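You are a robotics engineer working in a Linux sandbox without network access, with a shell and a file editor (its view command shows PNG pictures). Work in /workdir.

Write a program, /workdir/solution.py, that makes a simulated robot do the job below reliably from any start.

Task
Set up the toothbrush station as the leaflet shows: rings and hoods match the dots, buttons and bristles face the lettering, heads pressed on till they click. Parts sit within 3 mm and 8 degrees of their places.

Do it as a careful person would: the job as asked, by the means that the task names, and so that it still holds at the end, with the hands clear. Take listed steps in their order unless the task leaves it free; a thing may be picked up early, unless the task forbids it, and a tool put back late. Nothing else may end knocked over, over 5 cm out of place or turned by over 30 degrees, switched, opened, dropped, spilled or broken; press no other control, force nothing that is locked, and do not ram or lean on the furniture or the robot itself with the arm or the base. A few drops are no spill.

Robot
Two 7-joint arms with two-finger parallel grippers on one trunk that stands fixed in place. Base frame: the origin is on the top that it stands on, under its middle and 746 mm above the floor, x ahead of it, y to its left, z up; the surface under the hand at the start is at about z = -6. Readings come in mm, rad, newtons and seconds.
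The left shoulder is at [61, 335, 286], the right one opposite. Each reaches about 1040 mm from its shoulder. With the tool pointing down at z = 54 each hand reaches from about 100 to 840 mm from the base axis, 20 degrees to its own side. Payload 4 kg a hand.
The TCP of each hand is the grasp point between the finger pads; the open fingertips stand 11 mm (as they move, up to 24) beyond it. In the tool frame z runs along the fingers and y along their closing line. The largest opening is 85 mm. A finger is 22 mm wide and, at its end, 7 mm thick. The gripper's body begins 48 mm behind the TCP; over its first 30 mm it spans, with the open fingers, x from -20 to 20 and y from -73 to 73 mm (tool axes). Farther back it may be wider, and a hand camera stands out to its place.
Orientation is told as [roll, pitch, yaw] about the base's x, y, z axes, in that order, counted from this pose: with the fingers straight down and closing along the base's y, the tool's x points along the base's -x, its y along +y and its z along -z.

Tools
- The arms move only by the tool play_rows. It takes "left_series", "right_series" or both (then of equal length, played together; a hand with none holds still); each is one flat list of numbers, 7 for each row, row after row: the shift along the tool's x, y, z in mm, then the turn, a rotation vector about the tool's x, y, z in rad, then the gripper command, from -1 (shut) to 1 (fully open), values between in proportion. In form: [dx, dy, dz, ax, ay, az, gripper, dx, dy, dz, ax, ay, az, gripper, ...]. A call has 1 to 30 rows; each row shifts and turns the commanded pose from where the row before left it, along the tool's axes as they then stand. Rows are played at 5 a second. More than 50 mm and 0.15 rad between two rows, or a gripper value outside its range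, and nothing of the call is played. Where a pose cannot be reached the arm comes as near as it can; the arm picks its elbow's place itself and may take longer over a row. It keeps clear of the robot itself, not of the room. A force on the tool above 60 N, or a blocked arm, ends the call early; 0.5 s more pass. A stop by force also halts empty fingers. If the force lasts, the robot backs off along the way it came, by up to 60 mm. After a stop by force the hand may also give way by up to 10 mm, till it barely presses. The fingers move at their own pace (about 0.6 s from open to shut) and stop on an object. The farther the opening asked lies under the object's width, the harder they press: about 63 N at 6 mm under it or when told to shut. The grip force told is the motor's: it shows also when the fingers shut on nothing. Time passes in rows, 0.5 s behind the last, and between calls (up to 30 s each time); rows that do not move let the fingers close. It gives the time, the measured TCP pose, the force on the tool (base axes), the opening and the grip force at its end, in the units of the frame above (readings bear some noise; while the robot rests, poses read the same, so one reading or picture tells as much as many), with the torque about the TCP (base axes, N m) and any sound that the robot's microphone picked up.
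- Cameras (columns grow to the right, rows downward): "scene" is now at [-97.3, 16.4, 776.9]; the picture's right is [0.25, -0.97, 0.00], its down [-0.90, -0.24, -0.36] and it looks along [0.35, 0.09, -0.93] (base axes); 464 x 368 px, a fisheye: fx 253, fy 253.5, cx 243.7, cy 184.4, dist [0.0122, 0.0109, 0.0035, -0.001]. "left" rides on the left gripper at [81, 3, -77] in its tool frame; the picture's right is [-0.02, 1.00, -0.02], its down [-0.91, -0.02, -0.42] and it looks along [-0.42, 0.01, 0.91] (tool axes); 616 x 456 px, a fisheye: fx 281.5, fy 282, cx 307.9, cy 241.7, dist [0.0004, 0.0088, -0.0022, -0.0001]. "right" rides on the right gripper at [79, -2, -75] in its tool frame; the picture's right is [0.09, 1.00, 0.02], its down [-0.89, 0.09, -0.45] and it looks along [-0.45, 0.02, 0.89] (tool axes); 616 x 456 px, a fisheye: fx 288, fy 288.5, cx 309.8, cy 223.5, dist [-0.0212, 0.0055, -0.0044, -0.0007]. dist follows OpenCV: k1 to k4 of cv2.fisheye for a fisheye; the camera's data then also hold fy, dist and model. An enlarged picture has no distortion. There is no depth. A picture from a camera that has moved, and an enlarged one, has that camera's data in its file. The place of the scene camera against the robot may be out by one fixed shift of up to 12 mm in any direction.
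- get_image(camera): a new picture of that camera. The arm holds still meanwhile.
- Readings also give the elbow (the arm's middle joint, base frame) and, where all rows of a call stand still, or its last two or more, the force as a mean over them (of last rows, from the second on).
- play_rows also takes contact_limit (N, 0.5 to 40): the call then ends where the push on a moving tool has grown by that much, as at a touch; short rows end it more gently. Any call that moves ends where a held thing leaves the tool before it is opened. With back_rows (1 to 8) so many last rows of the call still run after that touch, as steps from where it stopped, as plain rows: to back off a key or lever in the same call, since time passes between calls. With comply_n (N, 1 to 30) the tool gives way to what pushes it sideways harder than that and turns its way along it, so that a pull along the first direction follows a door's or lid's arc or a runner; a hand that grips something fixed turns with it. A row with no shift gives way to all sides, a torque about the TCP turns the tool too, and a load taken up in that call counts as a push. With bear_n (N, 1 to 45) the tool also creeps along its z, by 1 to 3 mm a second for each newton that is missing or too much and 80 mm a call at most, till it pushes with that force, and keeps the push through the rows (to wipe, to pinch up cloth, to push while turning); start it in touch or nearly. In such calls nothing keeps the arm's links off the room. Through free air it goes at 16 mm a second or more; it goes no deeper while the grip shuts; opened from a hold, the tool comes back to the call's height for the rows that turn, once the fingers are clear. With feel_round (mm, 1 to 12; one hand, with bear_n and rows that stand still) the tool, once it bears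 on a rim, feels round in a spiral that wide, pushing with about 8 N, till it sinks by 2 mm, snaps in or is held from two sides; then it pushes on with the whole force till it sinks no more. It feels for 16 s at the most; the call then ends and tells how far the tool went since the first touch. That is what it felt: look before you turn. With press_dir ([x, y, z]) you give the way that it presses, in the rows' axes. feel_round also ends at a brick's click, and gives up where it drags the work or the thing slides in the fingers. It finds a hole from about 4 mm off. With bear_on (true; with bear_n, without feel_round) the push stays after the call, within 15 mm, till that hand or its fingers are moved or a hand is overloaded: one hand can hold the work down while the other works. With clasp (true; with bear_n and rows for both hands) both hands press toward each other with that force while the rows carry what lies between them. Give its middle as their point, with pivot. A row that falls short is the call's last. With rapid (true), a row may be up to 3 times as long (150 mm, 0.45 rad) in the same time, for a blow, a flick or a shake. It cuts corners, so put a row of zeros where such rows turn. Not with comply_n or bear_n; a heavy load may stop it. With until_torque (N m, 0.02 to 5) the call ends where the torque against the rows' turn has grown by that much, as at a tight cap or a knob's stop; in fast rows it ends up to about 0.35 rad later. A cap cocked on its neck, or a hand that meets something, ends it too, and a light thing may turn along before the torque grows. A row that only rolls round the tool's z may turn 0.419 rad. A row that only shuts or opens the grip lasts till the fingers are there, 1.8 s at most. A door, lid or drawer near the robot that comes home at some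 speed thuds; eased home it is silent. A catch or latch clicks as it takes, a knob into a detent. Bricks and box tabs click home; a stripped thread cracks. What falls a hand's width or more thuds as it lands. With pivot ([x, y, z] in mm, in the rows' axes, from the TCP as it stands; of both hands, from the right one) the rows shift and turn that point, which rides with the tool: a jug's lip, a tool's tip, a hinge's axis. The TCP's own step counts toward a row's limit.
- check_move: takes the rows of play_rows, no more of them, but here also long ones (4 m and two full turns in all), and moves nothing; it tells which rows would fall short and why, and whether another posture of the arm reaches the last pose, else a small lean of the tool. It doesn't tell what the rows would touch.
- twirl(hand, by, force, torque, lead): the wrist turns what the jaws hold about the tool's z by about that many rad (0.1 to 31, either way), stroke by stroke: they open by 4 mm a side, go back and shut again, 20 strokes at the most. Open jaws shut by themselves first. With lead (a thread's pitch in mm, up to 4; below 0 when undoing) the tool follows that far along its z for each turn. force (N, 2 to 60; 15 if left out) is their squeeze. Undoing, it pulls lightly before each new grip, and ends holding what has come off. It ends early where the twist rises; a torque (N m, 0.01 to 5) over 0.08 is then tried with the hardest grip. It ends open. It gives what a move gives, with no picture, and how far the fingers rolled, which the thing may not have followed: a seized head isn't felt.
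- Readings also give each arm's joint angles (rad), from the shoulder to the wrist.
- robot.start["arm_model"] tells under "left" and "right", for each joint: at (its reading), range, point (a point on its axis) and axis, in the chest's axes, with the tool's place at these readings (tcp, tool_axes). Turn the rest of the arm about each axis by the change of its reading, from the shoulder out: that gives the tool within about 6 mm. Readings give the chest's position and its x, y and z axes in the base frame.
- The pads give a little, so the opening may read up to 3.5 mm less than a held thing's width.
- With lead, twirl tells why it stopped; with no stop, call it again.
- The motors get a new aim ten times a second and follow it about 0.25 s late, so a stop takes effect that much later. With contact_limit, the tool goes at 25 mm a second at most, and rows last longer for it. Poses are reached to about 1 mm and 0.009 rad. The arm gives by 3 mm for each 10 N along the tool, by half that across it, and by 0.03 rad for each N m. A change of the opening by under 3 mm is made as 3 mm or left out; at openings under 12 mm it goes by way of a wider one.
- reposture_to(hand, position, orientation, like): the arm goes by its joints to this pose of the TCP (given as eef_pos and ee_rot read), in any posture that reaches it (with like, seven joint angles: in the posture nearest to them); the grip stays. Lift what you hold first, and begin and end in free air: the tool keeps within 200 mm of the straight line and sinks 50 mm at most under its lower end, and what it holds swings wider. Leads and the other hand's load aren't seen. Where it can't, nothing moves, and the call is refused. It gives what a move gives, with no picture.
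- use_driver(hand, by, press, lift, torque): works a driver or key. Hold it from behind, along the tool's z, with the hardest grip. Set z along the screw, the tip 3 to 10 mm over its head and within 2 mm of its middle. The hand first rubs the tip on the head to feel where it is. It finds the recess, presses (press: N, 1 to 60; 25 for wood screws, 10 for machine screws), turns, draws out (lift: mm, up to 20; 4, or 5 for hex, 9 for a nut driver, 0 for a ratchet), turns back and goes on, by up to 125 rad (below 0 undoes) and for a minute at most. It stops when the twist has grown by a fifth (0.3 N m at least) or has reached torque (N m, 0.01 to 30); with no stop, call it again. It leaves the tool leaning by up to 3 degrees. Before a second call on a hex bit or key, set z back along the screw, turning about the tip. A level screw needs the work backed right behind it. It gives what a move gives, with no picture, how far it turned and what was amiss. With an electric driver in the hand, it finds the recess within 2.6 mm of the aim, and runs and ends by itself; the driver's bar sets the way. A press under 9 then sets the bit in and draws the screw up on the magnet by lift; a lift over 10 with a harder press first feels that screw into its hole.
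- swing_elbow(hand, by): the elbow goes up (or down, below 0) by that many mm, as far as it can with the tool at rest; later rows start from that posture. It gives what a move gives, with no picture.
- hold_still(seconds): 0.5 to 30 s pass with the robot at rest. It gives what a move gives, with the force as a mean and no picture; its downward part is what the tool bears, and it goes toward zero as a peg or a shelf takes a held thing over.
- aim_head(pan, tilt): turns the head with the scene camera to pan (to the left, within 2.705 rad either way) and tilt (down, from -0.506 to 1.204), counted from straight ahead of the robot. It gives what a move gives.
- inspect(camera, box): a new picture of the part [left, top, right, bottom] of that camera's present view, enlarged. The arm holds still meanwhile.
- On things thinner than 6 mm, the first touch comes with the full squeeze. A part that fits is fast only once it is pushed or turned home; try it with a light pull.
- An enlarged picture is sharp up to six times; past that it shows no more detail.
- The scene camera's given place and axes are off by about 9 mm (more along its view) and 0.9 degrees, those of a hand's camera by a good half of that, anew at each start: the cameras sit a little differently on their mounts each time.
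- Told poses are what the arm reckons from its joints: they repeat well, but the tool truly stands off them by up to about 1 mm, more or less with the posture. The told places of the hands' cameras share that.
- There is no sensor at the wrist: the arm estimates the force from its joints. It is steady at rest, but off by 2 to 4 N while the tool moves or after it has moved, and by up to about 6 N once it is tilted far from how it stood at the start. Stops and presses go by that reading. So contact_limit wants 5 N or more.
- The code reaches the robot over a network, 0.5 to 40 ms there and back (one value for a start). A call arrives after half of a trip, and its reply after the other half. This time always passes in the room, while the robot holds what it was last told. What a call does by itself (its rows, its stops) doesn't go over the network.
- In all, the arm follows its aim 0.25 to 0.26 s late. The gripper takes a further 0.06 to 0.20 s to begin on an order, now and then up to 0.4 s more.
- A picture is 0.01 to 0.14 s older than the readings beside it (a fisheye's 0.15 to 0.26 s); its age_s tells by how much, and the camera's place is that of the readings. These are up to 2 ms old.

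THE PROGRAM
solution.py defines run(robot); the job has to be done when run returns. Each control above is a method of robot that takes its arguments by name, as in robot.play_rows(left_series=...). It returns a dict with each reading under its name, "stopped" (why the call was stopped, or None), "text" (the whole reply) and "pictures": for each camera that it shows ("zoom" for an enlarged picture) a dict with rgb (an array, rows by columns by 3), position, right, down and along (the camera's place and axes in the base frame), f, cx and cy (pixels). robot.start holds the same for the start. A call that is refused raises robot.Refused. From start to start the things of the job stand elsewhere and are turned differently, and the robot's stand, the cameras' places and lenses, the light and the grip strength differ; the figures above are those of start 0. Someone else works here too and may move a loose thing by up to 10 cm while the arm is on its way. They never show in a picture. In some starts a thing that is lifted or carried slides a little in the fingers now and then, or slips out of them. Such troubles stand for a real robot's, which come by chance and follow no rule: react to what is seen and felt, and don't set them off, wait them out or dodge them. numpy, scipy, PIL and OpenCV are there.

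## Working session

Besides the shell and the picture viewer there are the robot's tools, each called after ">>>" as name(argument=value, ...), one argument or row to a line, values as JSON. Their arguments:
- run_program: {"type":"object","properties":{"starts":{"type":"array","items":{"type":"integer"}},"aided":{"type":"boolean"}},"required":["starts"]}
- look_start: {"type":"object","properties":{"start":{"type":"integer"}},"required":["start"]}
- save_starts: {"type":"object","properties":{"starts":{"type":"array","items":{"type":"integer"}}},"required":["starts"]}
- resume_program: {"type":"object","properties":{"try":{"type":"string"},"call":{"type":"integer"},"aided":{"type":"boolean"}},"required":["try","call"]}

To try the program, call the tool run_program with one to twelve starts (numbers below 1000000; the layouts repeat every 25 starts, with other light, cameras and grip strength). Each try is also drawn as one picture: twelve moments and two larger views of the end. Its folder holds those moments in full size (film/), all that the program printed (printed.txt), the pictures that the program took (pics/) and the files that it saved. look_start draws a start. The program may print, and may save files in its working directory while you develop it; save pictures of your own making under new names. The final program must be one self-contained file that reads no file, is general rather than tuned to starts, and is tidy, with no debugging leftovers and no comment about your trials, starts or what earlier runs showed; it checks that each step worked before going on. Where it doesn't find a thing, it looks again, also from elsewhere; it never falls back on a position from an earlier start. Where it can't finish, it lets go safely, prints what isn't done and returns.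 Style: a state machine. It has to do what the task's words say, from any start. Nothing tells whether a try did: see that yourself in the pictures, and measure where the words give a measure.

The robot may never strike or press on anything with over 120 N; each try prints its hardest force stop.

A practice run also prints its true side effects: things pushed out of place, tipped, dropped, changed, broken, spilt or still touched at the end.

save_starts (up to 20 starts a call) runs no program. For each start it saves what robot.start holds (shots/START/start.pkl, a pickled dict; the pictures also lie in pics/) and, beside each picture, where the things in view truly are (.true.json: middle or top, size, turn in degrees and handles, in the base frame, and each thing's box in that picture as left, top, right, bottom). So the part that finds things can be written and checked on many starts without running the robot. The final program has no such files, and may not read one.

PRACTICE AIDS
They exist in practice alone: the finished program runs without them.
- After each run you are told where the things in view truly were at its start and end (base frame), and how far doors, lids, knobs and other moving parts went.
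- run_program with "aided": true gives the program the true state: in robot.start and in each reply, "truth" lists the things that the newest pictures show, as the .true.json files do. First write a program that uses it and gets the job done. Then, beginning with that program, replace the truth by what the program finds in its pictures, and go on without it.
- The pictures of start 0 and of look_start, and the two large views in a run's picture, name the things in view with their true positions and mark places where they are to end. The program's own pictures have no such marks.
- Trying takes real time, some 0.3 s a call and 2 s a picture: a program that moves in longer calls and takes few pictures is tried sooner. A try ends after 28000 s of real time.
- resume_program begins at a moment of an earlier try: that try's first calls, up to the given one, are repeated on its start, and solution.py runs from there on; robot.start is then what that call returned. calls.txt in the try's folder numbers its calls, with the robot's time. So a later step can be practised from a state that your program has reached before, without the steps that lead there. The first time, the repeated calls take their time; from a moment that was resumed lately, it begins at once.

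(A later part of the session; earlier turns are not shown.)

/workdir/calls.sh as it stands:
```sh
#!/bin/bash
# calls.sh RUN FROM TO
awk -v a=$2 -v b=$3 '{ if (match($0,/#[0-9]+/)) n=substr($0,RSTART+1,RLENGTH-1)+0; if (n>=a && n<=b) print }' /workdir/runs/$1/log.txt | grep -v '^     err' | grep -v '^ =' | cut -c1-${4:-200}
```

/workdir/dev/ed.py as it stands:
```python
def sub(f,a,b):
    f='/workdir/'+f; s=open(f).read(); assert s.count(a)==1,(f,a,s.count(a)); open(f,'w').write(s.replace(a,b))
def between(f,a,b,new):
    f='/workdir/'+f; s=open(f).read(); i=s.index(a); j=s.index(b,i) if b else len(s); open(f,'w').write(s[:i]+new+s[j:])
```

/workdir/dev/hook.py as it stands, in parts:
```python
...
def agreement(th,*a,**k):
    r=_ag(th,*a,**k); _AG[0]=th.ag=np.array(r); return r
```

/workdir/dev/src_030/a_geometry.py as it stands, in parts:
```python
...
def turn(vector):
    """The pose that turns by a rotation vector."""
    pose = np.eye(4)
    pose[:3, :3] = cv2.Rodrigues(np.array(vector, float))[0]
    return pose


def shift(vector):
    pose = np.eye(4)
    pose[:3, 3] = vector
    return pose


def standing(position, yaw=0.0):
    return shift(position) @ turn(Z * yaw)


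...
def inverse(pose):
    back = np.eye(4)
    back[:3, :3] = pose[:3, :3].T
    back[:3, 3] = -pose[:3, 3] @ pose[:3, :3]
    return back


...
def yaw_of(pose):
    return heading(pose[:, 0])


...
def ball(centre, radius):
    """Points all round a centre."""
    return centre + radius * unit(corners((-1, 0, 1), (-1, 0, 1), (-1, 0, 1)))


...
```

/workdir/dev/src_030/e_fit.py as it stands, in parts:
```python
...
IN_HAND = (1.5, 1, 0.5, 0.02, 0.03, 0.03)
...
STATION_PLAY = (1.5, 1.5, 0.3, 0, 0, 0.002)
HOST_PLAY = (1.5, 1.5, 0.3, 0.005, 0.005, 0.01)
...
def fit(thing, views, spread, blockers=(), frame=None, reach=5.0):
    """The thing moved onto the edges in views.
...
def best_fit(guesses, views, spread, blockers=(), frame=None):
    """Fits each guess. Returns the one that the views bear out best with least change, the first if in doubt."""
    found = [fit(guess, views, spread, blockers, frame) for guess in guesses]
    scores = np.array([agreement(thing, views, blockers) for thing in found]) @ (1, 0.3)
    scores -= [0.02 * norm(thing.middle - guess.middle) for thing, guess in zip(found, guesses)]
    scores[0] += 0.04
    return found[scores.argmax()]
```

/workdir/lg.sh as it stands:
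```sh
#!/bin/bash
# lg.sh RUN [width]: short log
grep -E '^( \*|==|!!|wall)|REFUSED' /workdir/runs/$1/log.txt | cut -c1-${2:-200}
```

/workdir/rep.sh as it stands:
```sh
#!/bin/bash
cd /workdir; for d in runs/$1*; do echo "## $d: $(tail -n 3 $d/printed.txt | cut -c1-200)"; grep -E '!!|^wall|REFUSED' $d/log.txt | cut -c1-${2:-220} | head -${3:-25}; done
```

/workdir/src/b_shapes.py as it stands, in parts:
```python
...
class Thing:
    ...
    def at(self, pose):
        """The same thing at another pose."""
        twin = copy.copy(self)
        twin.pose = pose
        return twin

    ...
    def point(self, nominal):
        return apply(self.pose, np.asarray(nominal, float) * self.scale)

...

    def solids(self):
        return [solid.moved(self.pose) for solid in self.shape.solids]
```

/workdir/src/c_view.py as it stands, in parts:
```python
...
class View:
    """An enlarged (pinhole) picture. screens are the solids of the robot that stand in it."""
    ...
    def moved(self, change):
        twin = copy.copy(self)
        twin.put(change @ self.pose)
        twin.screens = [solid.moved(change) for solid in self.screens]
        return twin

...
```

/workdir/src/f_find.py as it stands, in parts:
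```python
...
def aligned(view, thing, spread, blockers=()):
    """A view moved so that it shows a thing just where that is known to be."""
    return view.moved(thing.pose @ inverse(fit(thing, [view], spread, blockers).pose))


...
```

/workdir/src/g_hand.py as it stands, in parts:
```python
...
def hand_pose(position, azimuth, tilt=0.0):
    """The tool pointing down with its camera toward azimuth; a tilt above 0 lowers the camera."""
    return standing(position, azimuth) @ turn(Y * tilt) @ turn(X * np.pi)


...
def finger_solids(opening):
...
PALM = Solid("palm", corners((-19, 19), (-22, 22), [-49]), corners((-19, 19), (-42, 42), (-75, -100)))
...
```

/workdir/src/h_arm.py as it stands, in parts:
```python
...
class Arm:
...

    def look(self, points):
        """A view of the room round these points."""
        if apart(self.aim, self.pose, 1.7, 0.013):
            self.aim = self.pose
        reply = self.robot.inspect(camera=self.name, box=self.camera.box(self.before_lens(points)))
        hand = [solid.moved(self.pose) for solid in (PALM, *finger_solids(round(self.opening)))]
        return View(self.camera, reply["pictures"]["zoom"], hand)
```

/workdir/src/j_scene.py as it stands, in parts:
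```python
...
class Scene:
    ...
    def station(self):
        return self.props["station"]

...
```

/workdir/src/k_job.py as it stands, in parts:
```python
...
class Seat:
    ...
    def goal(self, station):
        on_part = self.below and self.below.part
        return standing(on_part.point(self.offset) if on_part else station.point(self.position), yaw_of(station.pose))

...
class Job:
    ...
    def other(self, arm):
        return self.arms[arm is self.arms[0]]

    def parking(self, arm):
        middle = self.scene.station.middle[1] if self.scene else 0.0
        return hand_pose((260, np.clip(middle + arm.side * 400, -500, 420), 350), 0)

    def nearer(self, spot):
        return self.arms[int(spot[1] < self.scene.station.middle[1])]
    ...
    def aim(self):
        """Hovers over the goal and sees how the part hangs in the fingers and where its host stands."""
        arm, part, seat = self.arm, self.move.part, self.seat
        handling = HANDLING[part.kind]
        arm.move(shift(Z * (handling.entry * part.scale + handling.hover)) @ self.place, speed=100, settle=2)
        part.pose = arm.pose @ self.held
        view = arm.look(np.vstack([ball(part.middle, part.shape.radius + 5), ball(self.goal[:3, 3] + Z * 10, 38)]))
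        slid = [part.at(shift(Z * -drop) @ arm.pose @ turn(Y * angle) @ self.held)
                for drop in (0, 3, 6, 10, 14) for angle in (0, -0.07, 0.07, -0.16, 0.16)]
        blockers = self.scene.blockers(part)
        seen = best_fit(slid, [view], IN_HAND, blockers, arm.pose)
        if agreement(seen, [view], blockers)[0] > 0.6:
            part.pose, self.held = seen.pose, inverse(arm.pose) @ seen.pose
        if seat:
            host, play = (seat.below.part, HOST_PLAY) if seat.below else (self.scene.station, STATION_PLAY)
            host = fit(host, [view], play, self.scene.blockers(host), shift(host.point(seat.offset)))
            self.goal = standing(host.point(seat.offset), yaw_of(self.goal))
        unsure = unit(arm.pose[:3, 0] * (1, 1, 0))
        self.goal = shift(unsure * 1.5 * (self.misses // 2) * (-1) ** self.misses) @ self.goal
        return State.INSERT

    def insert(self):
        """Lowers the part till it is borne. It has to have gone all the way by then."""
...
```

```bash
cd /workdir && cat src/j_scene.py; cat dev/hook.py; cat dev/resume.py; cat dev/ed.py
```

```text
# ---------------------------------------------------------------- what is where

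TABLE = np.array([[-80.0, -680.0], [760.0, 620.0]])
TRUNK = [lathe("foot", (-10, 50), (45, 50)), Solid("block", corners((-80, 50), (-35, 35), (45, 112))),
         Solid("mast", corners((-100, 25), (-25, 25), (112, 800)))]


def area_round(points, margin):
    return np.array([points[:, :2].min(0) - margin, points[:, :2].max(0) + margin])


class Scene:
    """The parts, and the props among which they stand: station, leaflet, board and rack."""

    def __init__(self, station, shoulders):
        self.robot = TRUNK + [lathe("arm", (-300, 55), (55, 55)).moved(shift(shoulder)) for shoulder in shoulders]
        self.props = {"station": station}
        self.parts = []
        self.table = station.pose[2, 3]

    @property
    def station(self):
        return self.props["station"]

    def things(self, *but):
        return [thing for thing in (*self.props.values(), *self.parts) if thing not in but]

    def blockers(self, thing, *but):
        """The solids that may hide some of a thing."""
        near = [other for other in self.things(thing, *but)
                if norm(other.middle - thing.middle) < 2 * other.shape.radius + thing.shape.radius + 60]
        return self.robot + [solid for other in near for solid in other.solids()]

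    def prisms(self, *but):
        """The room that a hand has to keep out of."""
        prisms = [Prism(solid.points, 5) for solid in self.robot]
        for thing in self.things(*but):
            if thing.kind == "leaflet":
                prisms += [Prism(thing.point(corners((-210, 210), (y, 186), [38 + 1.73 * y])), 6)
                           for y in range(0, 150, 19)]
            else:
                prisms += [Prism(solid.points) for solid in thing.solids()]
        return prisms

    def find_leaflet(self, views):
        """The leaflet stands beyond the station."""
        model, best = resting(Thing("leaflet", 1.0, np.eye(4)), -Z), 0.35
        for place in self.station.point(corners((-270, -90, 90, 270), (240, 400), [0])):
            thing = model.at(shift(place) @ model.pose)
            thing, standout = close_in(thing, best_views(thing, views, 12), period=2 * np.pi)
            if standout > best:
                best = standout
                self.props["leaflet"] = fit(thing, best_views(thing, views, 12), (5, 5, 0, 0, 0, 0.05), reach=6)

    def find_board(self, views):
        """The board is the wooden rectangle of about its size."""
        step, size = 2.0, np.ptp(SHAPES["board"].points, axis=0)
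        wood = (coverage("wood", views, TABLE, step, [self.table + size[2]]) > 0.4).astype(np.uint8)
        for operation, cells in ((cv2.MORPH_OPEN, 3), (cv2.MORPH_CLOSE, 21), (cv2.MORPH_OPEN, 41)):
            wood = cv2.morphologyEx(wood, operation, cv2.getStructuringElement(cv2.MORPH_ELLIPSE, (cells, cells)))
        for border in cv2.findContours(wood, cv2.RETR_EXTERNAL, cv2.CHAIN_APPROX_NONE)[0]:
            centre, sides, angle = cv2.minAreaRect(border)
            scale = np.r_[max(sides) * step, min(sides) * step, size[2]] / size
            if np.abs(scale - 1).max() < 0.25:
                yaw = np.radians(angle) + QUARTER * (sides[0] < sides[1])
                self.props["board"] = Thing("board", scale, standing((*(TABLE[0] + step * np.array(centre)), self.table), yaw))

    def find_rack(self, handle, views):
        """Finds the rack round a handle that stands in it. If it has turned, so have the other handles."""
        foot, old = handle.pose[:3, 3], self.rack_of(handle)
        model = Thing("rack", self.station.scale, np.eye(4))
        sockets = [apply(inverse(old.pose), foot)] if old else model.point(RACK_SOCKETS[:2])
        yaws = yaw_of(old.pose) + np.arange(-1, 1, 0.05) if old else np.arange(0, 2 * np.pi, 0.05)
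        guesses = [model.at(at_height(standing(foot, yaw) @ shift(-socket), self.table)) for socket in sockets for yaw in yaws]
        views = best_views(handle, views, 6, self.robot)
        standouts = np.array([contrast(guess, views, np.zeros((1, 3)), 4)[0] for guess in guesses])
        if standouts.max() > 0.25:
            rack = fit(guesses[standouts.argmax()], views, (2, 2, 0, 0, 0, 0.03), self.blockers(handle, old) + handle.solids())
            for part in self.parts if old else ():
                if part is not handle and self.rack_of(part):
                    part.pose = rack.pose @ inverse(old.pose) @ part.pose
            self.props["rack"] = rack

    def floors(self, model, area):
        """Where a part may rest: (height, area, test of a place) for the table and the top of each prop."""
        tops = {kind: Prism(prop.points()) for kind, prop in self.props.items()}
        yield self.table, area, lambda place: all(top.beside(place) > -8 for top in tops.values())
        if model.kind == "handle" and lean_of(model.pose) < 0.1:
            yield self.table + RACK_SOCKETS[0, 2] * model.scale, area, lambda place: tops["station"].beside(place) > 0
        for kind in tops.keys() - {"leaflet"}:
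            within = np.clip(area_round(self.props[kind].points(), 25), *area)
            if np.ptp(within, axis=0).min() > 20:
                yield tops[kind].top, within, lambda place, top=tops[kind]: top.beside(place) < 10

    def find_parts(self, kind, colour, count, views, area, sides):
        """Adds up to count more parts of a kind that rest on one of these sides. Returns those found."""
        rated = []
        for side in sides:
            model = resting(Thing(kind, self.station.scale, np.eye(4), colour), side)
            period = 2 * np.pi / (SYMMETRY[kind] if side[2] else 1)
            for z, within, bears in self.floors(model, area):
                for place in blobs(model, views, within, z, count + 4):
                    thing = model.at(shift(place + Z * z) @ model.pose)
                    if not bears(place) or self.taken(thing):
                        continue
                    some, blockers = best_views(thing, views, 5, self.robot), self.blockers(thing)
                    thing, standout = close_in(thing, some, blockers, period)
                    if standout > 0.15:
                        thing = fit(thing, some, ON_SUPPORT, blockers, reach=2)
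                        edges = agreement(thing, some, blockers)[0]
                        rated.append((edges + standout / 2, thing))
        found = []
        self.rated = sorted(rated, key=lambda entry: -entry[0])
        for rating, thing in self.rated:
            if len(found) < count and rating > 0.62 and not self.taken(thing):
                found.append(thing)
                self.parts.append(thing)
        for thing in found:
            thing.pose = oriented(thing, best_views(thing, views, 10, self.robot), self.blockers(thing)).pose
        return found

    def free_poses(self, part, sides):
        """Poses of a part resting on these sides, at a few places on the table with room round them."""
        plane = grid(np.arange(150, 500, 20), np.arange(-460, 400, 20), self.table)
        room = np.min([prism.beside(plane) - min(prism.top, 300) / 6 for prism in self.prisms(part)], 0)
        rests = [resting(part, side).pose for side in sides]
        return [standing(plane[index], yaw) @ rest for index in peaks(room, 5, 25, 5) for rest in rests
                for yaw in np.arange(0, 6.2 / (SYMMETRY[part.kind] if abs(rest[2, 2]) > 0.9 else 1), np.pi / 6)]

    def taken(self, thing):
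        """Whether a known part or the robot fills the place of this one."""
        solids = self.robot + [solid for part in self.parts for solid in part.solids()]
        return (any(norm(part.middle - thing.middle) < 13 for part in self.parts)
                or any(solid.holds(thing.middle, 3) for solid in solids))

    def rack_of(self, part):
        """The rack, if this part stands in it."""
        rack = self.props.get("rack")
        return rack if rack and Prism(rack.points()).gap(part.point([(0, 0, 5)])) < 0 else None

    def rack_rose(self, view, handle, rise):
        """Whether a view shows that the rack came along with a handle that was raised so far."""
        rack = self.props["rack"]
        foot = handle.pose[:3, 3]
        ends = rack.point([(-112, 0, 0), (112, 0, 0)])
        hinge = ends[norm(ends - foot).argmax()]
        tipped = shift(hinge) @ turn(np.cross(foot - hinge, Z) * rise / norm(foot - hinge) ** 2) @ shift(-hinge)
        guesses = [rack, rack.at(tipped @ rack.pose), rack.at(shift(Z * rise) @ rack.pose)]
        seen = best_fit(guesses, [view], (2, 2, 1, 0.02, 0.01, 0.03), self.blockers(rack), shift(foot))
        return (apply(seen.pose @ inverse(rack.pose), foot) - foot)[2] > rise / 2

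    def in_sight(self, thing, view):
        """The share of a thing's contour that other things leave open to a view."""
        return len(contour(thing, view, self.blockers(thing)).points) / (len(contour(thing, view).points) + 1)

    def track(self, thing, views, spread):
        """Fits a thing anew if the last view that can show it has it about there. Returns False if it hasn't."""
        views = [view for view in views if self.in_sight(thing, view) > 0.3]
        if not views:
            return True
        blockers = self.blockers(thing)
        found = best_fit([thing, close_in(thing, views, blockers)[0]], views, spread, blockers)
        edges, paint = agreement(found, views[-1:], blockers)
        there = edges > 0.5 and paint > 0.15
        if there:
            thing.pose = found.pose
        return there

    def gone(self, thing, view):
        """Whether a view shows a thing's place clearly, and empty."""
        if view.shows(thing.points()).mean() < 0.9 or self.in_sight(thing, view) < 0.7:
            return False
        blockers = self.blockers(thing)
        edges, paint = agreement(fit(thing, [view], ON_SUPPORT, blockers), [view], blockers)
        return edges + paint / 2 < 0.35
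import pickle,time
_LOG=open('log.txt','w'); _N=[0,0]
np.set_printoptions(precision=2,suppress=True,linewidth=200)
def log(*a): print(*a,file=_LOG,flush=True)
class Spy:
    def __init__(s,robot):
        s._r=robot; s.start=robot.start; s.Refused=robot.Refused; s.truth=robot.start.get('truth')
    def __getattr__(s,k):
        f=getattr(s._r,k)
        def g(**kw):
            try: r=f(**kw)
            except s.Refused as e:
                log('   REFUSED',k,e); raise
            _N[0]+=1; s.last=r
            if r.get('pictures'): s.truth=r.get('truth')
            h=kw.get('hand') or ('left' if 'left_series' in kw else 'right')
            ex=[l for l in r['text'].split('\n') if l and not l.startswith(('t:','left_','right_','chest','head pan','left joints','right joints'))]
            if h+'_eef_pos' in r:
                o={a:b for a,b in kw.items() if 'series' not in a and a not in('position','orientation','like','hand')}
                log('   #%d %.1f'%(_N[0],r['t']),k[:4],len(kw.get(h+'_series',[]))//7,o or '',h[0],r[h+'_eef_pos'],r[h+'_ee_rot'],'F',r[h+'_ft_force'],'Tz',r[h+'_ft_torque'][2],'o',r[h+'_opening'],r[h+'_gripper_force'],'q',np.round(r[h+'_joint angles'],1).tolist(),r['stopped'] or '',ex or '')
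            elif k=='check_move' and 'every row' not in r['text']: log('   #%d'%_N[0],r['text'][:400])
            return r
        return g
_look=Arm.look
def _spy_look(self,points):
    v=_look(self,points); r=self.robot.last; c=dict(r['pictures']['zoom']); v.number=_N[0]
    c['rgb']=cv2.imencode('.png',c['rgb'])[1]
    pickle.dump(dict(cam=c,hand=self.name,pose=self.pose,opening=self.opening,truth=r.get('truth'),correction=self.camera.correction,bias=self.camera.bias,white=self.camera.white,tag=getattr(self,'tag','')),open('v%04d.pkl'%_N[0],'wb'))
    log('   look #%d'%_N[0],getattr(self,'tag',''))
    return v
Arm.look=_spy_look
def _ps(P): return '(%.1f %.1f %.1f | %.1f° lean %.1f°)'%(*P[:3,3],np.degrees(yaw_of(P)),np.degrees(lean_of(P)))
_J=[None]
def _vs(th):
    c=[t for t in (_J[0].robot.truth or []) if t['name'].endswith(str(th))]
    if not c: return ''
    t=min(c,key=lambda t:norm(th.middle-t['centre']))
    if norm(th.middle-t['centre'])>20 and th.kind in('head','handle','beaker'): return ''
    return ' TRUTH-err %s %.1f° tilt %s'%(np.round(th.middle-t['centre'],1),np.degrees(wrap(yaw_of(th.pose)-np.radians(t['yaw']),2*np.pi/SYMMETRY[th.kind]))*(SYMMETRY[th.kind]<3),t['tilt'])
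def _wrap(name):
    f=getattr(Job,name)
    def g(self):
        _J[0]=self
        for a in self.arms: a.tag=name.upper()+(' '+self.move.part.kind if self.move else '')
        log('>>',name.upper(),'#%d'%_N[0]); t=time.process_time()
        U=self.unexamined() if self.scene else []; H=self.held; P=None if H is None else self.place; I=[(s,s.part) for s in self.seats if s.part and not s.inspected]
        try: r=f(self)
        except Exception as e: log('!! EXC',name,'#%d'%_N[0],type(e).__name__,[l for l in str(e).split('\n') if not l.startswith(('t:','left_','right_','chest','head pan','left joints','right joints'))]); raise
        m=self.move
        try:
          if name in('find','search'):
              for th in self.scene.things() if self.scene else (): log(' =',th,_ps(th.pose),np.round(th.scale,3),_vs(th))
              if self.scene and self.missing(): log('!! missing',dict(self.missing()))
          if name=='choose' and r.name=='APPROACH': log('==','#%d'%_N[0],m.part,'' if self.seat else 'TWIST' if self.scene.rack_of(m.part.at(m.goal)) else 'DETOUR !!',m.arm.name,'cost %.1f'%m.cost,'tilt %.2f %.2f'%(np.pi-lean_of(m.pick),np.pi-lean_of(m.goal@m.grasp)),'w %.1f'%m.width,m.opening,'grasp',m.grasp[:3,3],_ps(m.part.pose),'cpu %.1f'%(time.process_time()-t))
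          if name=='examine': log(' * examine',[(_ps(p.pose),_vs(p)) for p in U[:1]],'rack',_ps(self.scene.props['rack'].pose) if 'rack' in self.scene.props else '')
          if name=='aim':
              D=self.held; log(' * aim',m.part,'foot',(D-H)[:3,3],'rot',np.degrees(rotvec(D@inverse(H))),_AG[0],_vs(m.part),'goal',(self.goal-m.goal)[:3,3])
          if name in('insert','press'): log(' *',name,m.part,(m.arm.pose-P)[:3,3],r.name,'clicks',m.arm.clicks)
          if name=='inspect':
              for s,p in I:
                  G=s.goal(self.scene.station); log(' * inspect',p,'OK' if s.part else 'BAD !!',p.middle-p.at(G).middle,'%.1f° lean %.1f°'%(np.degrees(wrap(yaw_of(p.pose)-yaw_of(G),2*np.pi/SYMMETRY[p.kind])),np.degrees(lean_of(p.pose))),getattr(p,'ag',0),_vs(p))
          if r.name in('SEARCH','RECOVER','SURVEY') and name!='prepare' or (name,r.name) in(('verify','INSPECT'),('insert','AIM'),('approach','CHOOSE')): log('!!',name,'->',r.name,'#%d'%_N[0],m and m.part,[str(p) for p in self.lost])
          if name in('choose','aim','press','inspect','search','recover'):
              R=self.robot; self.robot=None
              for a in self.arms: a.robot=None
              try: open('job%04d_%s.pkl'%(_N[0],r.name),'wb').write(_dumps(self))
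              finally:
                  self.robot=R
                  for a in self.arms: a.robot=R
        except Exception:
          import traceback; log('!! HOOK',traceback.format_exc())
        return r
    setattr(Job,name,g)
import io
class _P(pickle.Pickler):
    def persistent_id(s,o):
        if isinstance(o,type) and globals().get(o.__name__) is o: return o.__name__
class _U(pickle.Unpickler):
    def persistent_load(s,n): return globals()[n]
def _dumps(o): b=io.BytesIO(); _P(b).dump(o); return b.getvalue()
if 'Job' in globals():
    for _s in State:
        if hasattr(Job,_s.name.lower()): _wrap(_s.name.lower())
    _track=Scene.track
    def _tr(self,th,*a,**k):
        P=th.pose; r=_track(self,th,*a,**k); log(' * track',th,r,(th.pose-P)[:3,3],'%.1f°'%np.degrees(wrap(yaw_of(th.pose)-yaw_of(P))),_AG[0],_vs(th)); return r
    Scene.track=_tr
if 'run' in globals(): run2=run
def run(robot):
    robot=Spy(robot); t0=time.time()
    try: run2(robot)
    except Exception:
        import traceback; print(traceback.format_exc()[-300:]); log(traceback.format_exc())
    log('wall',time.time()-t0,'cpu',time.process_time())
def load_job(robot,path):
    j=_U(open('/workdir/runs/'+path,'rb')).load(); j.robot=robot
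    for a in j.arms: a.robot=robot; a.read(robot.start); a.aim=a.pose if norm((a.aim-a.pose)[:3,3])>14 else a.aim
    _N[0]=int(path.split('job')[-1][:4])
    return j
_play=Arm.play
def _pl(self,rows,goal,**o):
    r=_play(self,rows,goal,**o)
    if norm(np.array(rows).ravel())>0: log('     err',self.name[0],self.tag.replace(' ','_'),len(rows),'feel' if o else 'move',int(r),*np.round((self.pose-goal)[:3,3],1),*np.round(rotvec(self.pose@inverse(goal))*1000))
    return r
Arm.play=_pl
_AG=[0]; _ag=agreement
def agreement(th,*a,**k):
    r=_ag(th,*a,**k); _AG[0]=th.ag=np.array(r); return r
def run(robot):
    j=load_job(robot,RESUME); state=State[RESUME.split('_')[-1][:-4]]; n=0
    while state is not State.DONE:
        n+=state is State.CHOOSE
        if n>LIMIT: break
        try: state=getattr(j,state.name.lower())()
        except (Halted,robot.Refused):
            j.halts+=1; state=State.RECOVER if j.halts<MOST_HALTS else State.FINISH
def sub(f,a,b):
    f='/workdir/'+f; s=open(f).read(); assert s.count(a)==1,(f,a,s.count(a)); open(f,'w').write(s.replace(a,b))
def between(f,a,b,new):
    f='/workdir/'+f; s=open(f).read(); i=s.index(a); j=s.index(b,i) if b else len(s); open(f,'w').write(s[:i]+new+s[j:])
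```

```bash
cd /workdir && python - <<'E'
import sys; sys.path.insert(0,'dev')
from ed import *
sub('src/k_job.py','''    def parking(self, arm):
        middle = self.scene.station.middle[1] if self.scene else 0.0
        return hand_pose((260, np.clip(middle + arm.side * 400, -500, 420), 350), 0)
''','''    def parking(self, arm):
        """Where a hand waits: out of the other one's way, with the station in its camera's field."""
        middle = self.scene.station.middle[1] if self.scene else 0.0
        return hand_pose((260, np.clip(middle + arm.side * 400, -500, 400), 355), arm.side * 1.15, 0.3)
''')
between('src/k_job.py','        view = arm.look(np.vstack([ball(part.middle, part.shape.radius + 5)','        unsure = unit','''        points = np.vstack([ball(part.middle, part.shape.radius + 5), ball(self.goal[:3, 3] + Z * 10, 38)])
        own, aside = arm.look(points), self.other(arm).look(points)
        if seat:
            host, play = (seat.below.part, HOST_PLAY) if seat.below else (self.scene.station, STATION_PLAY)
            blockers = self.scene.blockers(host) + arm.solids()
            host = fit(host, [own], play, blockers, shift(host.point(seat.offset)))
            aside = aligned(aside, host, STATION_PLAY, blockers)
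            self.goal = standing(host.point(seat.offset), yaw_of(self.goal))
        slid = [part.at(shift(Z * -drop) @ arm.pose @ turn(Y * angle) @ self.held)
                for drop in (0, 4, 8, 13) for angle in (0, -0.08, 0.08, -0.18, 0.18)]
        blockers = self.scene.blockers(part) + arm.solids()
        seen = best_fit(slid, [own, aside], IN_HAND, blockers, arm.pose)
        if agreement(seen, [own], blockers)[0] > 0.6:
            part.pose, self.held = seen.pose, inverse(arm.pose) @ seen.pose
''')
sub('src/h_arm.py','''        hand = [solid.moved(self.pose) for solid in (PALM, *finger_solids(round(self.opening)))]
        return View(self.camera, reply["pictures"]["zoom"], hand)''','''        return View(self.camera, reply["pictures"]["zoom"], self.solids())''')
sub('src/h_arm.py','''    def look(self, points):''','''    def solids(self):
        return [solid.moved(self.pose) for solid in (PALM, *finger_solids(round(self.opening)))]

    def look(self, points):''')
E
python build.py dev/hook.py; rm -f log.txt; cat dev/lib.py dev/show.py; nproc; df -h /workdir | tail -1; ls runs | tail -12
```

```text
import glob,pickle,sys,time
sys.path.insert(0,'/workdir/dev')
for _f in sorted(glob.glob('/workdir/src/*.py')): exec(compile(open(_f).read(),_f,'exec'))
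from pk import montage
np.set_printoptions(precision=2,suppress=True,linewidth=200)
def raw(run):
    return [pickle.load(open(f,'rb')) for f in sorted(glob.glob(f'/workdir/runs/{run}/v*.pkl'))]
def survey(i):
    V=raw(f'007_start{i}')[:36]; cams={}
    for v in V:
        if 'dist' in v['cam']: cams.setdefault(v['hand'],Camera(v['hand'],v['cam']))
    views=[]
    for v in V:
        if 'dist' not in v['cam']:
            w=View(cams[v['hand']],v['cam']); w.tag=v['tag']; w.read=v['read']; views.append(w)
    truth={}
    for v in V:
        for t in v['truth']: truth[(t['name'],tuple(np.round(np.array(t['centre'])/6)))]=t
    T=[]
    for t in truth.values():
        if not any(u['name']==t['name'] and norm(np.array(u['centre'])-t['centre'])<4 for u in T): T.append(t)
    return cams,views,T
_C={}
def load(run,tags=None,nums=None):
    out=[]
    for f in sorted(glob.glob(f'/workdir/runs/{run}/v*.pkl')):
        n=int(f[-8:-4])
        if nums is not None and n not in nums: continue
        d=pickle.load(open(f,'rb'))
        if tags is not None and not any(t in d['tag'] for t in tags): continue
        d['cam']['rgb']=cv2.imdecode(d['cam']['rgb'],1)
        c=Camera.__new__(Camera); c.name=d['hand']; c.correction=d['correction']; c.white=d['white']; c.bias=d.get('bias',np.zeros(3))
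        v=View(c,d['cam'],[s.moved(d['pose']) for s in finger_solids(round(d['opening']))]); v.raw=d['cam']['rgb']; v.tag=d['tag']; v.number=n; v.truth=d['truth']; v.tool=d['pose']; v.opening=d['opening']; out.append(v)
    return out
def label(im,t):
    im=np.ascontiguousarray(im); cv2.putText(im,t,(5,24),0,0.8,(255,255,0),2); return im
def gain(im): return np.clip(im*(200/np.percentile(im,99)),0,255).astype(np.uint8)
def draw(v,things,blockers=(),crop=None,size=300,text=''):
    im=gain(v.raw); k=1; o=np.zeros(2)
    if crop is not None:
        u=v.project(crop); c=(u.min(0)+u.max(0))/2; h=np.ptp(u,axis=0).max()*0.6+6; k=size/(2*h); o=c-h
    else: k=size/im.shape[0]
    im=cv2.warpAffine(v.raw,np.array([[k,0,-o[0]*k],[0,k,-o[1]*k]]),(size,size),flags=cv2.INTER_LINEAR); im=gain(im)
    for t in things:
        e=contour(t,v,blockers)
        for u,p in zip((v.project(e.points)-o)*k,e.painted): cv2.circle(im,tuple((u*8).round().astype(int).tolist()),6,(255,0,255) if p else(0,255,255),-1,cv2.LINE_AA,3)
    cv2.putText(im,text,(3,14),0,0.45,(255,255,0),1); return im
def tpose(t): return standing([t['centre'][0],t['centre'][1],t['foot_top_z'][0]],np.radians(t['yaw']))@shift((0,1.75*('head' in t['name']),0))
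def tthing(t,s):
    w=t['name'].split(); return Thing(w[-1],s,tpose(t),w[0] if w[-1] in('ring','hood') else None)
def tri(obs):
    A=np.zeros((3,3)); b=np.zeros(3)
    for v,u in obs:
        d=unit(v.pose[:3,:3]@np.r_[(np.array(u)-v.centre)/v.focal,1]); M=np.eye(3)-np.outer(d,d); A+=M; b+=M@v.eye
    return np.linalg.solve(A,b)
def onz(v,u,z):
    d=v.pose[:3,:3]@np.r_[(np.array(u)-v.centre)/v.focal,1]; return v.eye+d*(z-v.eye[2])/d[2]
class _U(pickle.Unpickler):
    def persistent_load(s,n): return globals()[n]
def job(run,n): return _U(open(glob.glob(f'/workdir/runs/{run}/job{n:04d}_*.pkl')[0],'rb')).load()
from lib import *
a=sys.argv; nums=[int(x) for x in a[4:] if x.isdigit()] or None; tags=[x for x in a[4:] if not x.isdigit()] or None
montage([label(gain(v.raw),f'{v.number} {v.tag}') for v in load(a[1],tags,nums)],int(a[2]),float(a[3]),'/workdir/pics/a.png')
2
/dev/vda        252G  6.7G   75G   9% /
028_start28
028_start30
028_start31
028_start32
029_start31
030_start25
030_start27
030_start28
030_start30
030_start32
030_start33
030_start34
```

>>> run_program(
  starts=[27,30],
  aided=true,
)

```text
start 27: the program ran to its end; ended at 2072 s after 1422 calls; force stops 0; side effects: none; picture: runs/031_start27/film.png
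truly, at the start (base frame, mm): toothbrush handle middle [305.0, 289.0, 74.0], turned 81.0 degrees; red ring middle [331.0, -489.0, -6.0], turned -156.0 degrees; red hood middle [203.0, -540.0, 4.0], turned 17.0 degrees; toothbrush handle middle [294.0, 236.0, 74.0], turned 137.0 degrees; yellow ring middle [411.0, -443.0, -6.0], turned 136.0 degrees; yellow hood middle [74.0, -473.0, 4.0], turned -148.0 degrees; toothbrush handle middle [282.0, 183.0, 74.0], turned -90.0 degrees; green ring middle [194.0, -445.0, 4.0], turned 46.0 degrees; green hood middle [188.0, -486.0, 14.0], turned 91.0 degrees; toothbrush handle middle [271.0, 130.0, 74.0], turned -153.0 degrees; blue ring middle [361.0, -181.0, -6.0], turned -76.0 degrees; blue hood middle [355.0, -272.0, 4.0], turned -108.0 degrees; rinsing beaker middle [431.0, 212.0, 28.0], turned 45.0 degrees; rinsing beaker middle [402.0, 94.0, 28.0], turned 86.0 degrees; floss tray middle [334.0, -403.0, 7.0], turned -109.0 degrees; sand timer middle [115.0, 122.0, 25.0], turned 36.0 degrees
truly, at the end (base frame, mm): toothbrush handle middle [300.0, -68.0, 80.0], turned -102.0 degrees; red ring middle [309.0, -20.0, 130.0], turned -82.0 degrees; red hood middle [492.0, 380.0, 4.0], turned 0.0 degrees; toothbrush handle middle [309.0, -20.0, 80.0], turned -103.0 degrees; yellow ring middle [300.0, -67.0, 130.0], turned -149.0 degrees; yellow hood middle [296.0, -68.0, 199.0], turned 78.0 degrees; toothbrush handle middle [290.0, -114.0, 80.0], turned -102.0 degrees; green ring middle [290.0, -115.0, 130.0], turned 124.0 degrees; green hood middle [286.0, -113.0, 199.0], turned -102.0 degrees; toothbrush handle middle [280.0, -162.0, 80.0], turned -102.0 degrees; blue ring middle [280.0, -162.0, 130.0], turned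 33.0 degrees; blue hood middle [276.0, -160.0, 199.0], turned -102.0 degrees; rinsing beaker middle [295.0, 42.0, 40.0], turned 0.0 degrees; rinsing beaker middle [241.0, -213.0, 40.0], turned 68.0 degrees; floss tray middle [240.0, -50.0, 18.0], turned -102.0 degrees; sand timer middle [219.0, -147.0, 37.0], turned 99.0 degrees
Not in place: red hood

start 30: the program ran to its end; ended at 1289 s after 834 calls; force stops 0; side effects: none; picture: runs/031_start30/film.png
truly, at the start (base frame, mm): toothbrush handle middle [261.0, 445.0, 76.0], turned 113.0 degrees; red ring middle [430.0, -172.0, -1.0], turned 175.0 degrees; red hood middle [301.0, -441.0, 18.0], turned -30.0 degrees; toothbrush handle middle [268.0, 393.0, 76.0], turned 128.0 degrees; yellow ring middle [303.0, -228.0, 8.0], turned -179.0 degrees; yellow hood middle [212.0, -359.0, 8.0], turned -1.0 degrees; toothbrush handle middle [275.0, 340.0, 76.0], turned 82.0 degrees; green ring middle [191.0, -268.0, -1.0], turned -49.0 degrees; green hood middle [205.0, -457.0, 8.0], turned 105.0 degrees; toothbrush handle middle [282.0, 288.0, 76.0], turned -170.0 degrees; blue ring middle [377.0, -227.0, 8.0], turned -78.0 degrees; blue hood middle [223.0, -244.0, 4.0], turned 153.0 degrees; rinsing beaker middle [433.0, 489.0, 31.0], turned 42.0 degrees; rinsing beaker middle [338.0, 422.0, 31.0], turned -20.0 degrees; floss tray middle [505.0, -220.0, 11.0], turned -101.0 degrees; sand timer middle [179.0, -16.0, 29.0], turned 127.0 degrees
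truly, at the end (base frame, mm): toothbrush handle middle [313.0, -2.0, 82.0], turned -87.0 degrees; red ring middle [307.0, 93.0, 131.0], turned -151.0 degrees; red hood middle [303.0, 92.0, 198.0], turned 94.0 degrees; toothbrush handle middle [311.0, 45.0, 82.0], turned -86.0 degrees; yellow ring middle [310.0, 45.0, 131.0], turned -115.0 degrees; yellow hood middle [126.0, -376.0, 4.0], turned -6.0 degrees; toothbrush handle middle [307.0, 92.0, 82.0], turned -85.0 degrees; green ring middle [313.0, -2.0, 131.0], turned 178.0 degrees; green hood middle [308.0, -2.0, 198.0], turned -87.0 degrees; toothbrush handle middle [316.0, -48.0, 82.0], turned -85.0 degrees; blue ring middle [315.0, -48.0, 131.0], turned -149.0 degrees; blue hood middle [311.0, -47.0, 198.0], turned -87.0 degrees; rinsing beaker middle [278.0, 148.0, 43.0], turned -29.0 degrees; rinsing beaker middle [294.0, -107.0, 43.0], turned -91.0 degrees; floss tray middle [250.0, 48.0, 22.0], turned -87.0 degrees; sand timer middle [255.0, -50.0, 40.0], turned 100.0 degrees
Not in place: yellow hood
```

```bash
cd /workdir && ./rep.sh 031 200 45
```

```text
## runs/031_start27: Not in place: red hood
!! approach -> SEARCH #143 beaker ['beaker']
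!! insert -> AIM #777 red hood []
!! insert -> AIM #782 red hood []
!! insert -> AIM #787 red hood []
!! insert -> AIM #792 red hood []
!! insert -> AIM #797 red hood []
!! EXC carry #804 Halted ['heard: thud', 'stopped (right hand): the held thing left the tool; the commanded pose is now the measured one']
!! recover -> SEARCH #806 red hood ['red hood']
!! insert -> AIM #844 red hood []
!! insert -> AIM #849 red hood []
!! insert -> AIM #854 red hood []
!! insert -> AIM #859 red hood []
!! insert -> AIM #864 red hood []
!! insert -> AIM #903 red hood []
!! insert -> AIM #908 red hood []
!! insert -> AIM #913 red hood []
!! insert -> AIM #918 red hood []
!! insert -> AIM #923 red hood []
!! insert -> AIM #962 red hood []
!! insert -> AIM #967 red hood []
!! insert -> AIM #972 red hood []
!! insert -> AIM #977 red hood []
!! insert -> AIM #982 red hood []
!! insert -> AIM #1019 red hood []
!! insert -> AIM #1024 red hood []
!! insert -> AIM #1029 red hood []
!! insert -> AIM #1034 red hood []
!! insert -> AIM #1039 red hood []
!! insert -> AIM #1077 red hood []
!! insert -> AIM #1082 red hood []
!! insert -> AIM #1087 red hood []
!! insert -> AIM #1092 red hood []
!! verify -> INSPECT #1100 red hood []
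 * inspect red hood BAD !! [ 8.14 -2.22 -0.06] 1.3° lean 0.4° [0.83 0.92]  TRUTH-err [-0.5  0.3  0.7] 1.7° tilt 0
!! verify -> INSPECT #1119 red hood []
 * inspect red hood BAD !! [ 9.45 -0.3  -0.53] 0.9° lean 0.4° [0.82 0.93]  TRUTH-err [ 0.6 -0.5  0.2] 1.2° tilt 0
!! approach -> CHOOSE #1132 head []
== #1132 red hood DETOUR !! left cost 11.5 tilt 0.01 0.00 w 18.7 33 grasp [-0.    0.   29.69] (314.6 -19.4 185.2 | -100.8° lean 0.4°) cpu 1.9
!! insert -> AIM #1264 red hood []
!! insert -> AIM #1269 red hood []
!! insert -> AIM #1274 red hood []
!! insert -> AIM #1279 red hood []
!! insert -> AIM #1284 red hood []
!! insert -> AIM #1321 red hood []
!! insert -> AIM #1326 red hood []
## runs/031_start30: Not in place: yellow hood
!! approach -> SEARCH #511 yellow ring ['yellow ring']
!! EXC carry #738 Halted ['heard: thud', 'stopped in row 6 (right hand): the held thing left the tool; the commanded pose is now the measured one']
!! recover -> SEARCH #740 yellow hood ['yellow hood']
== #773 blue hood DETOUR !! right cost 24.6 tilt 0.28 0.28 w 21.3 35 grasp [18.5   0.   12.49] (237.4 -244.8 3.2 | 176.2° lean 89.8°) cpu 4.2
!! verify -> INSPECT #809 blue hood []
== #816 yellow hood DETOUR !! right cost 34.9 tilt 0.63 0.53 w 21.3 41 grasp [19.89  2.65  9.73] (139.4 -380.3 3.1 | 174.8° lean 89.8°) cpu 4.4
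!! grasp -> SEARCH #827 yellow hood ['yellow hood']
!! EXC search #828 Halted ["right hand out of reach, approached as far as the arm can: row 1 (row 1: the arm would meet the robot's body; short by 39.0 mm and 0.0 rad)"]
!! choose -> SURVEY #828 None []
!! EXC survey #829 Halted ["right hand out of reach, approached as far as the arm can: row 1 (row 1: the arm would meet the robot's body; short by 41.0 mm and 0.0 rad)"]
!! choose -> SURVEY #829 None []
!! EXC survey #830 Halted ["right hand out of reach, approached as far as the arm can: row 1 (row 1: the arm would meet the robot's body; short by 43.0 mm and 0.0 rad)"]
!! choose -> SURVEY #830 None []
!! EXC survey #831 Halted ["right hand out of reach, approached as far as the arm can: row 1 (row 1: the arm would meet the robot's body; short by 43.0 mm and 0.0 rad)"]
!! choose -> SURVEY #831 None []
!! EXC survey #832 Halted ["right hand out of reach, approached as far as the arm can: row 1 (row 1: the arm would meet the robot's body; short by 43.0 mm and 0.0 rad)"]
!! choose -> SURVEY #832 None []
!! EXC survey #833 Halted ["right hand out of reach, approached as far as the arm can: row 1 (row 1: the arm would meet the robot's body; short by 44.0 mm and 0.0 rad)"]
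wall 967.7404181957245 cpu 100.52525384
```

```bash
cd /workdir && ./lg.sh 031_start27 170 | grep -E 'head|hood' | grep -v track | sed -n 1,48p | cut -c1-150
```

```text
== #560 head  right cost 9.5 tilt 0.25 0.25 w 11.2 25 grasp [-0.    3.29 74.  ] (277.4 -333.4 0.2 | -123.3° lean 0.0°) cpu 0.3
 * aim head foot [ 0.44  0.26 -0.39] rot [-0.46  0.46  0.04] [0.9  0.82]  goal [-1.07  1.05  0.03]
 * insert head [ 0.14 -0.06 14.24] PRESS clicks 0
 * press head [-0.26  0.44  0.94] RELEASE clicks 1
== #593 head  right cost 10.1 tilt 0.25 0.25 w 11.2 25 grasp [-0.    3.29 74.  ] (270.9 -434.0 0.2 | -96.1° lean 0.0°) cpu 0.1
 * aim head foot [ 0.46 -0.12 -0.2 ] rot [-0.23  0.63  0.02] [0.87 0.8 ]  goal [-0.9   0.7   0.01]
 * insert head [-0.35  0.25  8.58] PRESS clicks 0
 * press head [ 0.05  0.35 -0.02] RELEASE clicks 1
== #623 head  right cost 10.5 tilt 0.25 0.25 w 11.2 25 grasp [-0.    3.29 74.  ] (249.2 -387.8 0.2 | -86.7° lean 0.0°) cpu 0.1
 * aim head foot [1.45 0.23 0.58] rot [-0.61 -0.53 -0.12] [0.86 0.8 ]  goal [-1.    0.24  0.01]
 * insert head [-0.78  0.67 10.5 ] PRESS clicks 0
 * press head [0.22 0.97 1.9 ] RELEASE clicks 1
== #653 head  right cost 11.3 tilt 0.25 0.25 w 11.2 25 grasp [ 0.   -3.29 74.  ] (221.4 -485.6 0.1 | 95.3° lean 0.0°) cpu 0.0
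 * aim head foot [ 9.27 -0.61 -1.99] rot [ 0.21  6.87 -0.35] [0.77 0.86]  goal [-0.67 -0.27 -0.01]
 * insert head [ 0.89  0.23 16.39] PRESS clicks 0
 * press head [ 1.09  0.13 -9.81] RELEASE clicks 0
 * inspect head OK [-1.28  0.75  0.  ] -1.7° lean 0.0° [0.92 0.92] 
 * inspect head OK [-1.32  0.44  0.  ] 0.3° lean 0.0° [0.84 0.93] 
 * inspect head OK [-1.52 -0.29  0.  ] 1.9° lean 0.0° [0.87 0.93] 
 * inspect head OK [-0.32 -0.64  0.  ] 4.5° lean 0.0° [0.71 0.89] 
== #701 blue hood  right cost 8.0 tilt 0.00 0.00 w 21.8 36 grasp [ 0.    0.   29.58] (355.6 -272.8 -9.7 | 72.1° lean 0.0°) cpu 0.2
 * aim blue hood foot [ 0.08 -0.33 -0.04] rot [0.09 0.74 0.1 ] [0.92 0.45]  TRUTH-err [-0.2 -1.2  0.2] 0.3° tilt 0 goal [-0.39 -0.26  0.02]
 * insert blue hood [ 0.84  0.9  -0.21] RELEASE clicks 0
== #722 green hood  right cost 11.3 tilt 0.25 0.25 w 21.8 36 grasp [ 3.24  0.   29.17] (187.8 -486.4 0.1 | 90.8° lean 0.0°) cpu 0.0
 * aim green hood foot [-0.61 -0.57 -0.  ] rot [ 0.39 -0.13 -0.19] [0.91 0.83]  TRUTH-err [-0.7 -1.1 -0. ] 0.2° tilt 0 goal [ 0.11 -0.15  0.05]
 * insert green hood [ 0.3   0.47 -0.33] RELEASE clicks 0
== #741 yellow hood  right cost 12.4 tilt 0.50 0.50 w 21.8 36 grasp [ 6.27  0.   27.98] (72.4 -474.0 -9.8 | 33.2° lean 0.0°) cpu 0.0
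 * aim yellow hood foot [-0.92 -0.31 -0.08] rot [ 0.29 -0.42 -0.17] [0.88 0.72]  TRUTH-err [-0.7 -1.6  0.5] 0.5° tilt 0 goal [-0.04 -2.58  0.19]
 * insert yellow hood [-0.23 -1.19 -0.29] RELEASE clicks 0
== #761 red hood  right cost 13.3 tilt 0.25 0.25 w 18.7 33 grasp [-0.    3.27 29.28] (202.8 -540.5 -9.8 | 15.5° lean 0.0°) cpu 0.0
 * aim red hood foot [-1.27 -0.42 -0.23] rot [ 0.13 -0.36  0.08] [0.85 0.87]  TRUTH-err [-1.5 -0.   0.2] 0.3° tilt 0 goal [0.16 0.46 0.04]
 * insert red hood [ 0.44  0.02 24.74] AIM clicks 0
!! insert -> AIM #777 red hood []
 * aim red hood foot [ 0.12 -0.14 -0.08] rot [-0.17  0.06  0.17] [0.91 0.77]  TRUTH-err [-1.4  1.   1. ] -0.8° tilt 1 goal [-1.    0.92  0.08]
 * insert red hood [ 0.94  0.46 24.76] AIM clicks 0
!! insert -> AIM #782 red hood []
 * aim red hood foot [ 0.32  0.06 -0.02] rot [-0.12  0.11  0.04] [0.91 0.79]  TRUTH-err [-1.4  0.9  1.1] -0.8° tilt 1 goal [1.02 0.41 0.06]
 * insert red hood [ 0.07  0.12 24.73] AIM clicks 0
!! insert -> AIM #787 red hood []
 * aim red hood foot [ 0.04  0.17 -0.11] rot [-0.06  0.07  0.01] [0.88 0.87]  TRUTH-err [-1.5  0.6  0.7] -0.9° tilt 1 goal [-1.04  0.82  0.01]
 * insert red hood [ 0.24  0.57 25.08] AIM clicks 0
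!! insert -> AIM #792 red hood []
 * aim red hood foot [-0.   -0.18 -0.01] rot [-0.05 -0.05  0.06] [0.91 0.75]  TRUTH-err [-1.2  0.5  0.8] -0.9° tilt 1 goal [ 3.23 -0.05  0.04]
 * insert red hood [ 0.13  0.64 24.86] AIM clicks 0
!! insert -> AIM #797 red hood []
 * aim red hood foot [0.04 0.26 0.01] rot [-0.1  -0.04  0.06] [0.88 0.88]  TRUTH-err [-1.4  0.5  0.7] -0.8° tilt 1 goal [-2.87  1.09  0.02]
 * insert red hood [ 0.45  0.99 24.65] CARRY clicks 0
!! recover -> SEARCH #806 red hood ['red hood']
```

```bash
cd /workdir && grep -E 'look #' runs/031_start27/log.txt | awk '{n=substr($2,2)+0; if (n>690 && n<782) printf "%s ", $2 $3 $4}'; echo; ./calls.sh 031_start30 816 828 230
```

```text
#695VERIFYhead #698INSPECThead #701INSPECThead #705APPROACHhood #707APPROACHhood #716AIMhood #717AIMhood #722VERIFYhood #726APPROACHhood #728APPROACHhood #735AIMhood #736AIMhood #741VERIFYhood #745APPROACHhood #747APPROACHhood #755AIMhood #756AIMhood #761VERIFYhood #765APPROACHhood #767APPROACHhood #774AIMhood #775AIMhood #779AIMhood #780AIMhood 
   look #816 INSPECT hood
 * inspect blue hood OK [0.36 1.65 0.  ] -3.0° lean 0.0° [0.82 0.82]  TRUTH-err [ 1.  -0.2  0.8] -2.5° tilt 1
 * inspect green hood OK [0.24 0.3  0.  ] 2.0° lean 0.0° [0.79 0.93]  TRUTH-err [0.9 0.3 0.8] 2.5° tilt 0
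 * inspect red hood OK [ 0.66 -0.25  0.  ] 1.8° lean 0.0° [0.83 0.82]  TRUTH-err [ 0.4 -0.2  0.8] 1.3° tilt 0
>> CHOOSE #816
== #816 yellow hood DETOUR !! right cost 34.9 tilt 0.63 0.53 w 21.3 41 grasp [19.89  2.65  9.73] (139.4 -380.3 3.1 | 174.8° lean 89.8°) cpu 4.4
>> APPROACH #816
   #817 1265.2 play 1  r [197.5, -13.3, 330.2] [0.002, -0.202, 0.356] F [1.0, -1.2, 0.3] Tz -0.05 o 40.8 0.0 q [1.1, 0.0, -0.2, 1.8, 0.2, 1.2, 2.1]  
   #818 1270.6 repo 0  r [128.9, -382.9, 329.6] [-0.349, -0.534, 3.049] F [0.6, -2.0, 1.4] Tz -0.07 o 40.8 0.1 q [-0.5, -0.1, 0.2, 2.0, -0.0, 1.8, 0.5]  
   #819 1272.5 play 7  r [128.5, -383.2, 125.9] [-0.349, -0.534, 3.051] F [-1.1, -0.8, 1.6] Tz -0.05 o 40.8 0.1 q [-0.5, 0.4, 0.2, 2.4, -0.1, 1.0, 0.6]  
   look #820 APPROACH hood
 * track yellow hood True [-0.23  0.97  0.  ] -0.9° [0.77 0.72]  TRUTH-err [ 0.6  1.2 -0.9] -1.0° tilt 90
   #821 1274.4 play 6  r [128.3, -382.0, 49.7] [-0.354, -0.532, 3.039] F [-0.7, -0.2, 0.3] Tz 0.07 o 40.8 0.2 q [-0.6, 0.7, 0.1, 2.5, -0.1, 0.7, 0.7]  
   look #822 APPROACH hood
 * track yellow hood True [-0.03 -0.01 -0.01] -3.6° [0.87 0.82]  TRUTH-err [-0.   0.7 -0.9] -3.5° tilt 90
>> GRASP #822
   #823 1275.3 play 1  r [128.3, -382.1, 49.8] [-0.354, -0.532, 3.039] F [-0.7, -0.3, 0.2] Tz 0.06 o 40.8 0.0 q [-0.6, 0.7, 0.1, 2.5, -0.1, 0.7, 0.7]  
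   #824 1277.3 play 6 {'contact_limit': 8} r [129.1, -382.5, 25.6] [-0.353, -0.531, 3.037] F [0.1, -2.0, 1.0] Tz -0.22 o 40.8 0.1 q [-0.6, 0.8, 0.1, 2.5, -0.2, 0.6, 0.7] stopped in row 6 (right hand): the force on the tool changed
   #825 1279.0 play 1  r [129.1, -382.5, 25.6] [-0.353, -0.531, 3.039] F [-0.2, -1.3, 0.0] Tz -0.23 o 25.2 38.8 q [-0.6, 0.8, 0.1, 2.5, -0.2, 0.6, 0.7]  
   #826 1279.9 play 1  r [129.2, -382.6, 25.6] [-0.353, -0.531, 3.037] F [-0.9, 0.2, -0.4] Tz -0.17 o 40.8 0.1 q [-0.6, 0.8, 0.1, 2.5, -0.2, 0.6, 0.7]  
   #827 1283.5 play 3  r [128.4, -381.7, 49.9] [-0.351, -0.531, 3.037] F [-0.2, 0.5, -2.7] Tz 0.06 o 40.8 0.1 q [0.1, 1.0, 1.2, 2.5, -0.8, 1.1, 1.7]  
!! grasp -> SEARCH #827 yellow hood ['yellow hood']
>> SEARCH #827
   #828 1284.3 play 6  r [128.4, -382.1, 57.0] [-0.351, -0.531, 3.039] F [-0.2, -0.7, -0.7] Tz -0.03 o 40.8 0.0 q [0.1, 1.0, 1.2, 2.5, -0.7, 1.1, 1.6]  ["right hand out of reach, approached as far as the arm can: row 1 (row 1: the
!! EXC search #828 Halted ["right hand out of reach, approached as far as the arm can: row 1 (row 1: the arm would meet the robot's body; short by 39.0 mm and 0.0 rad)"]
>> RECOVER #828
>> CHOOSE #828
!! choose -> SURVEY #828 None []
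>> SURVEY #828
```

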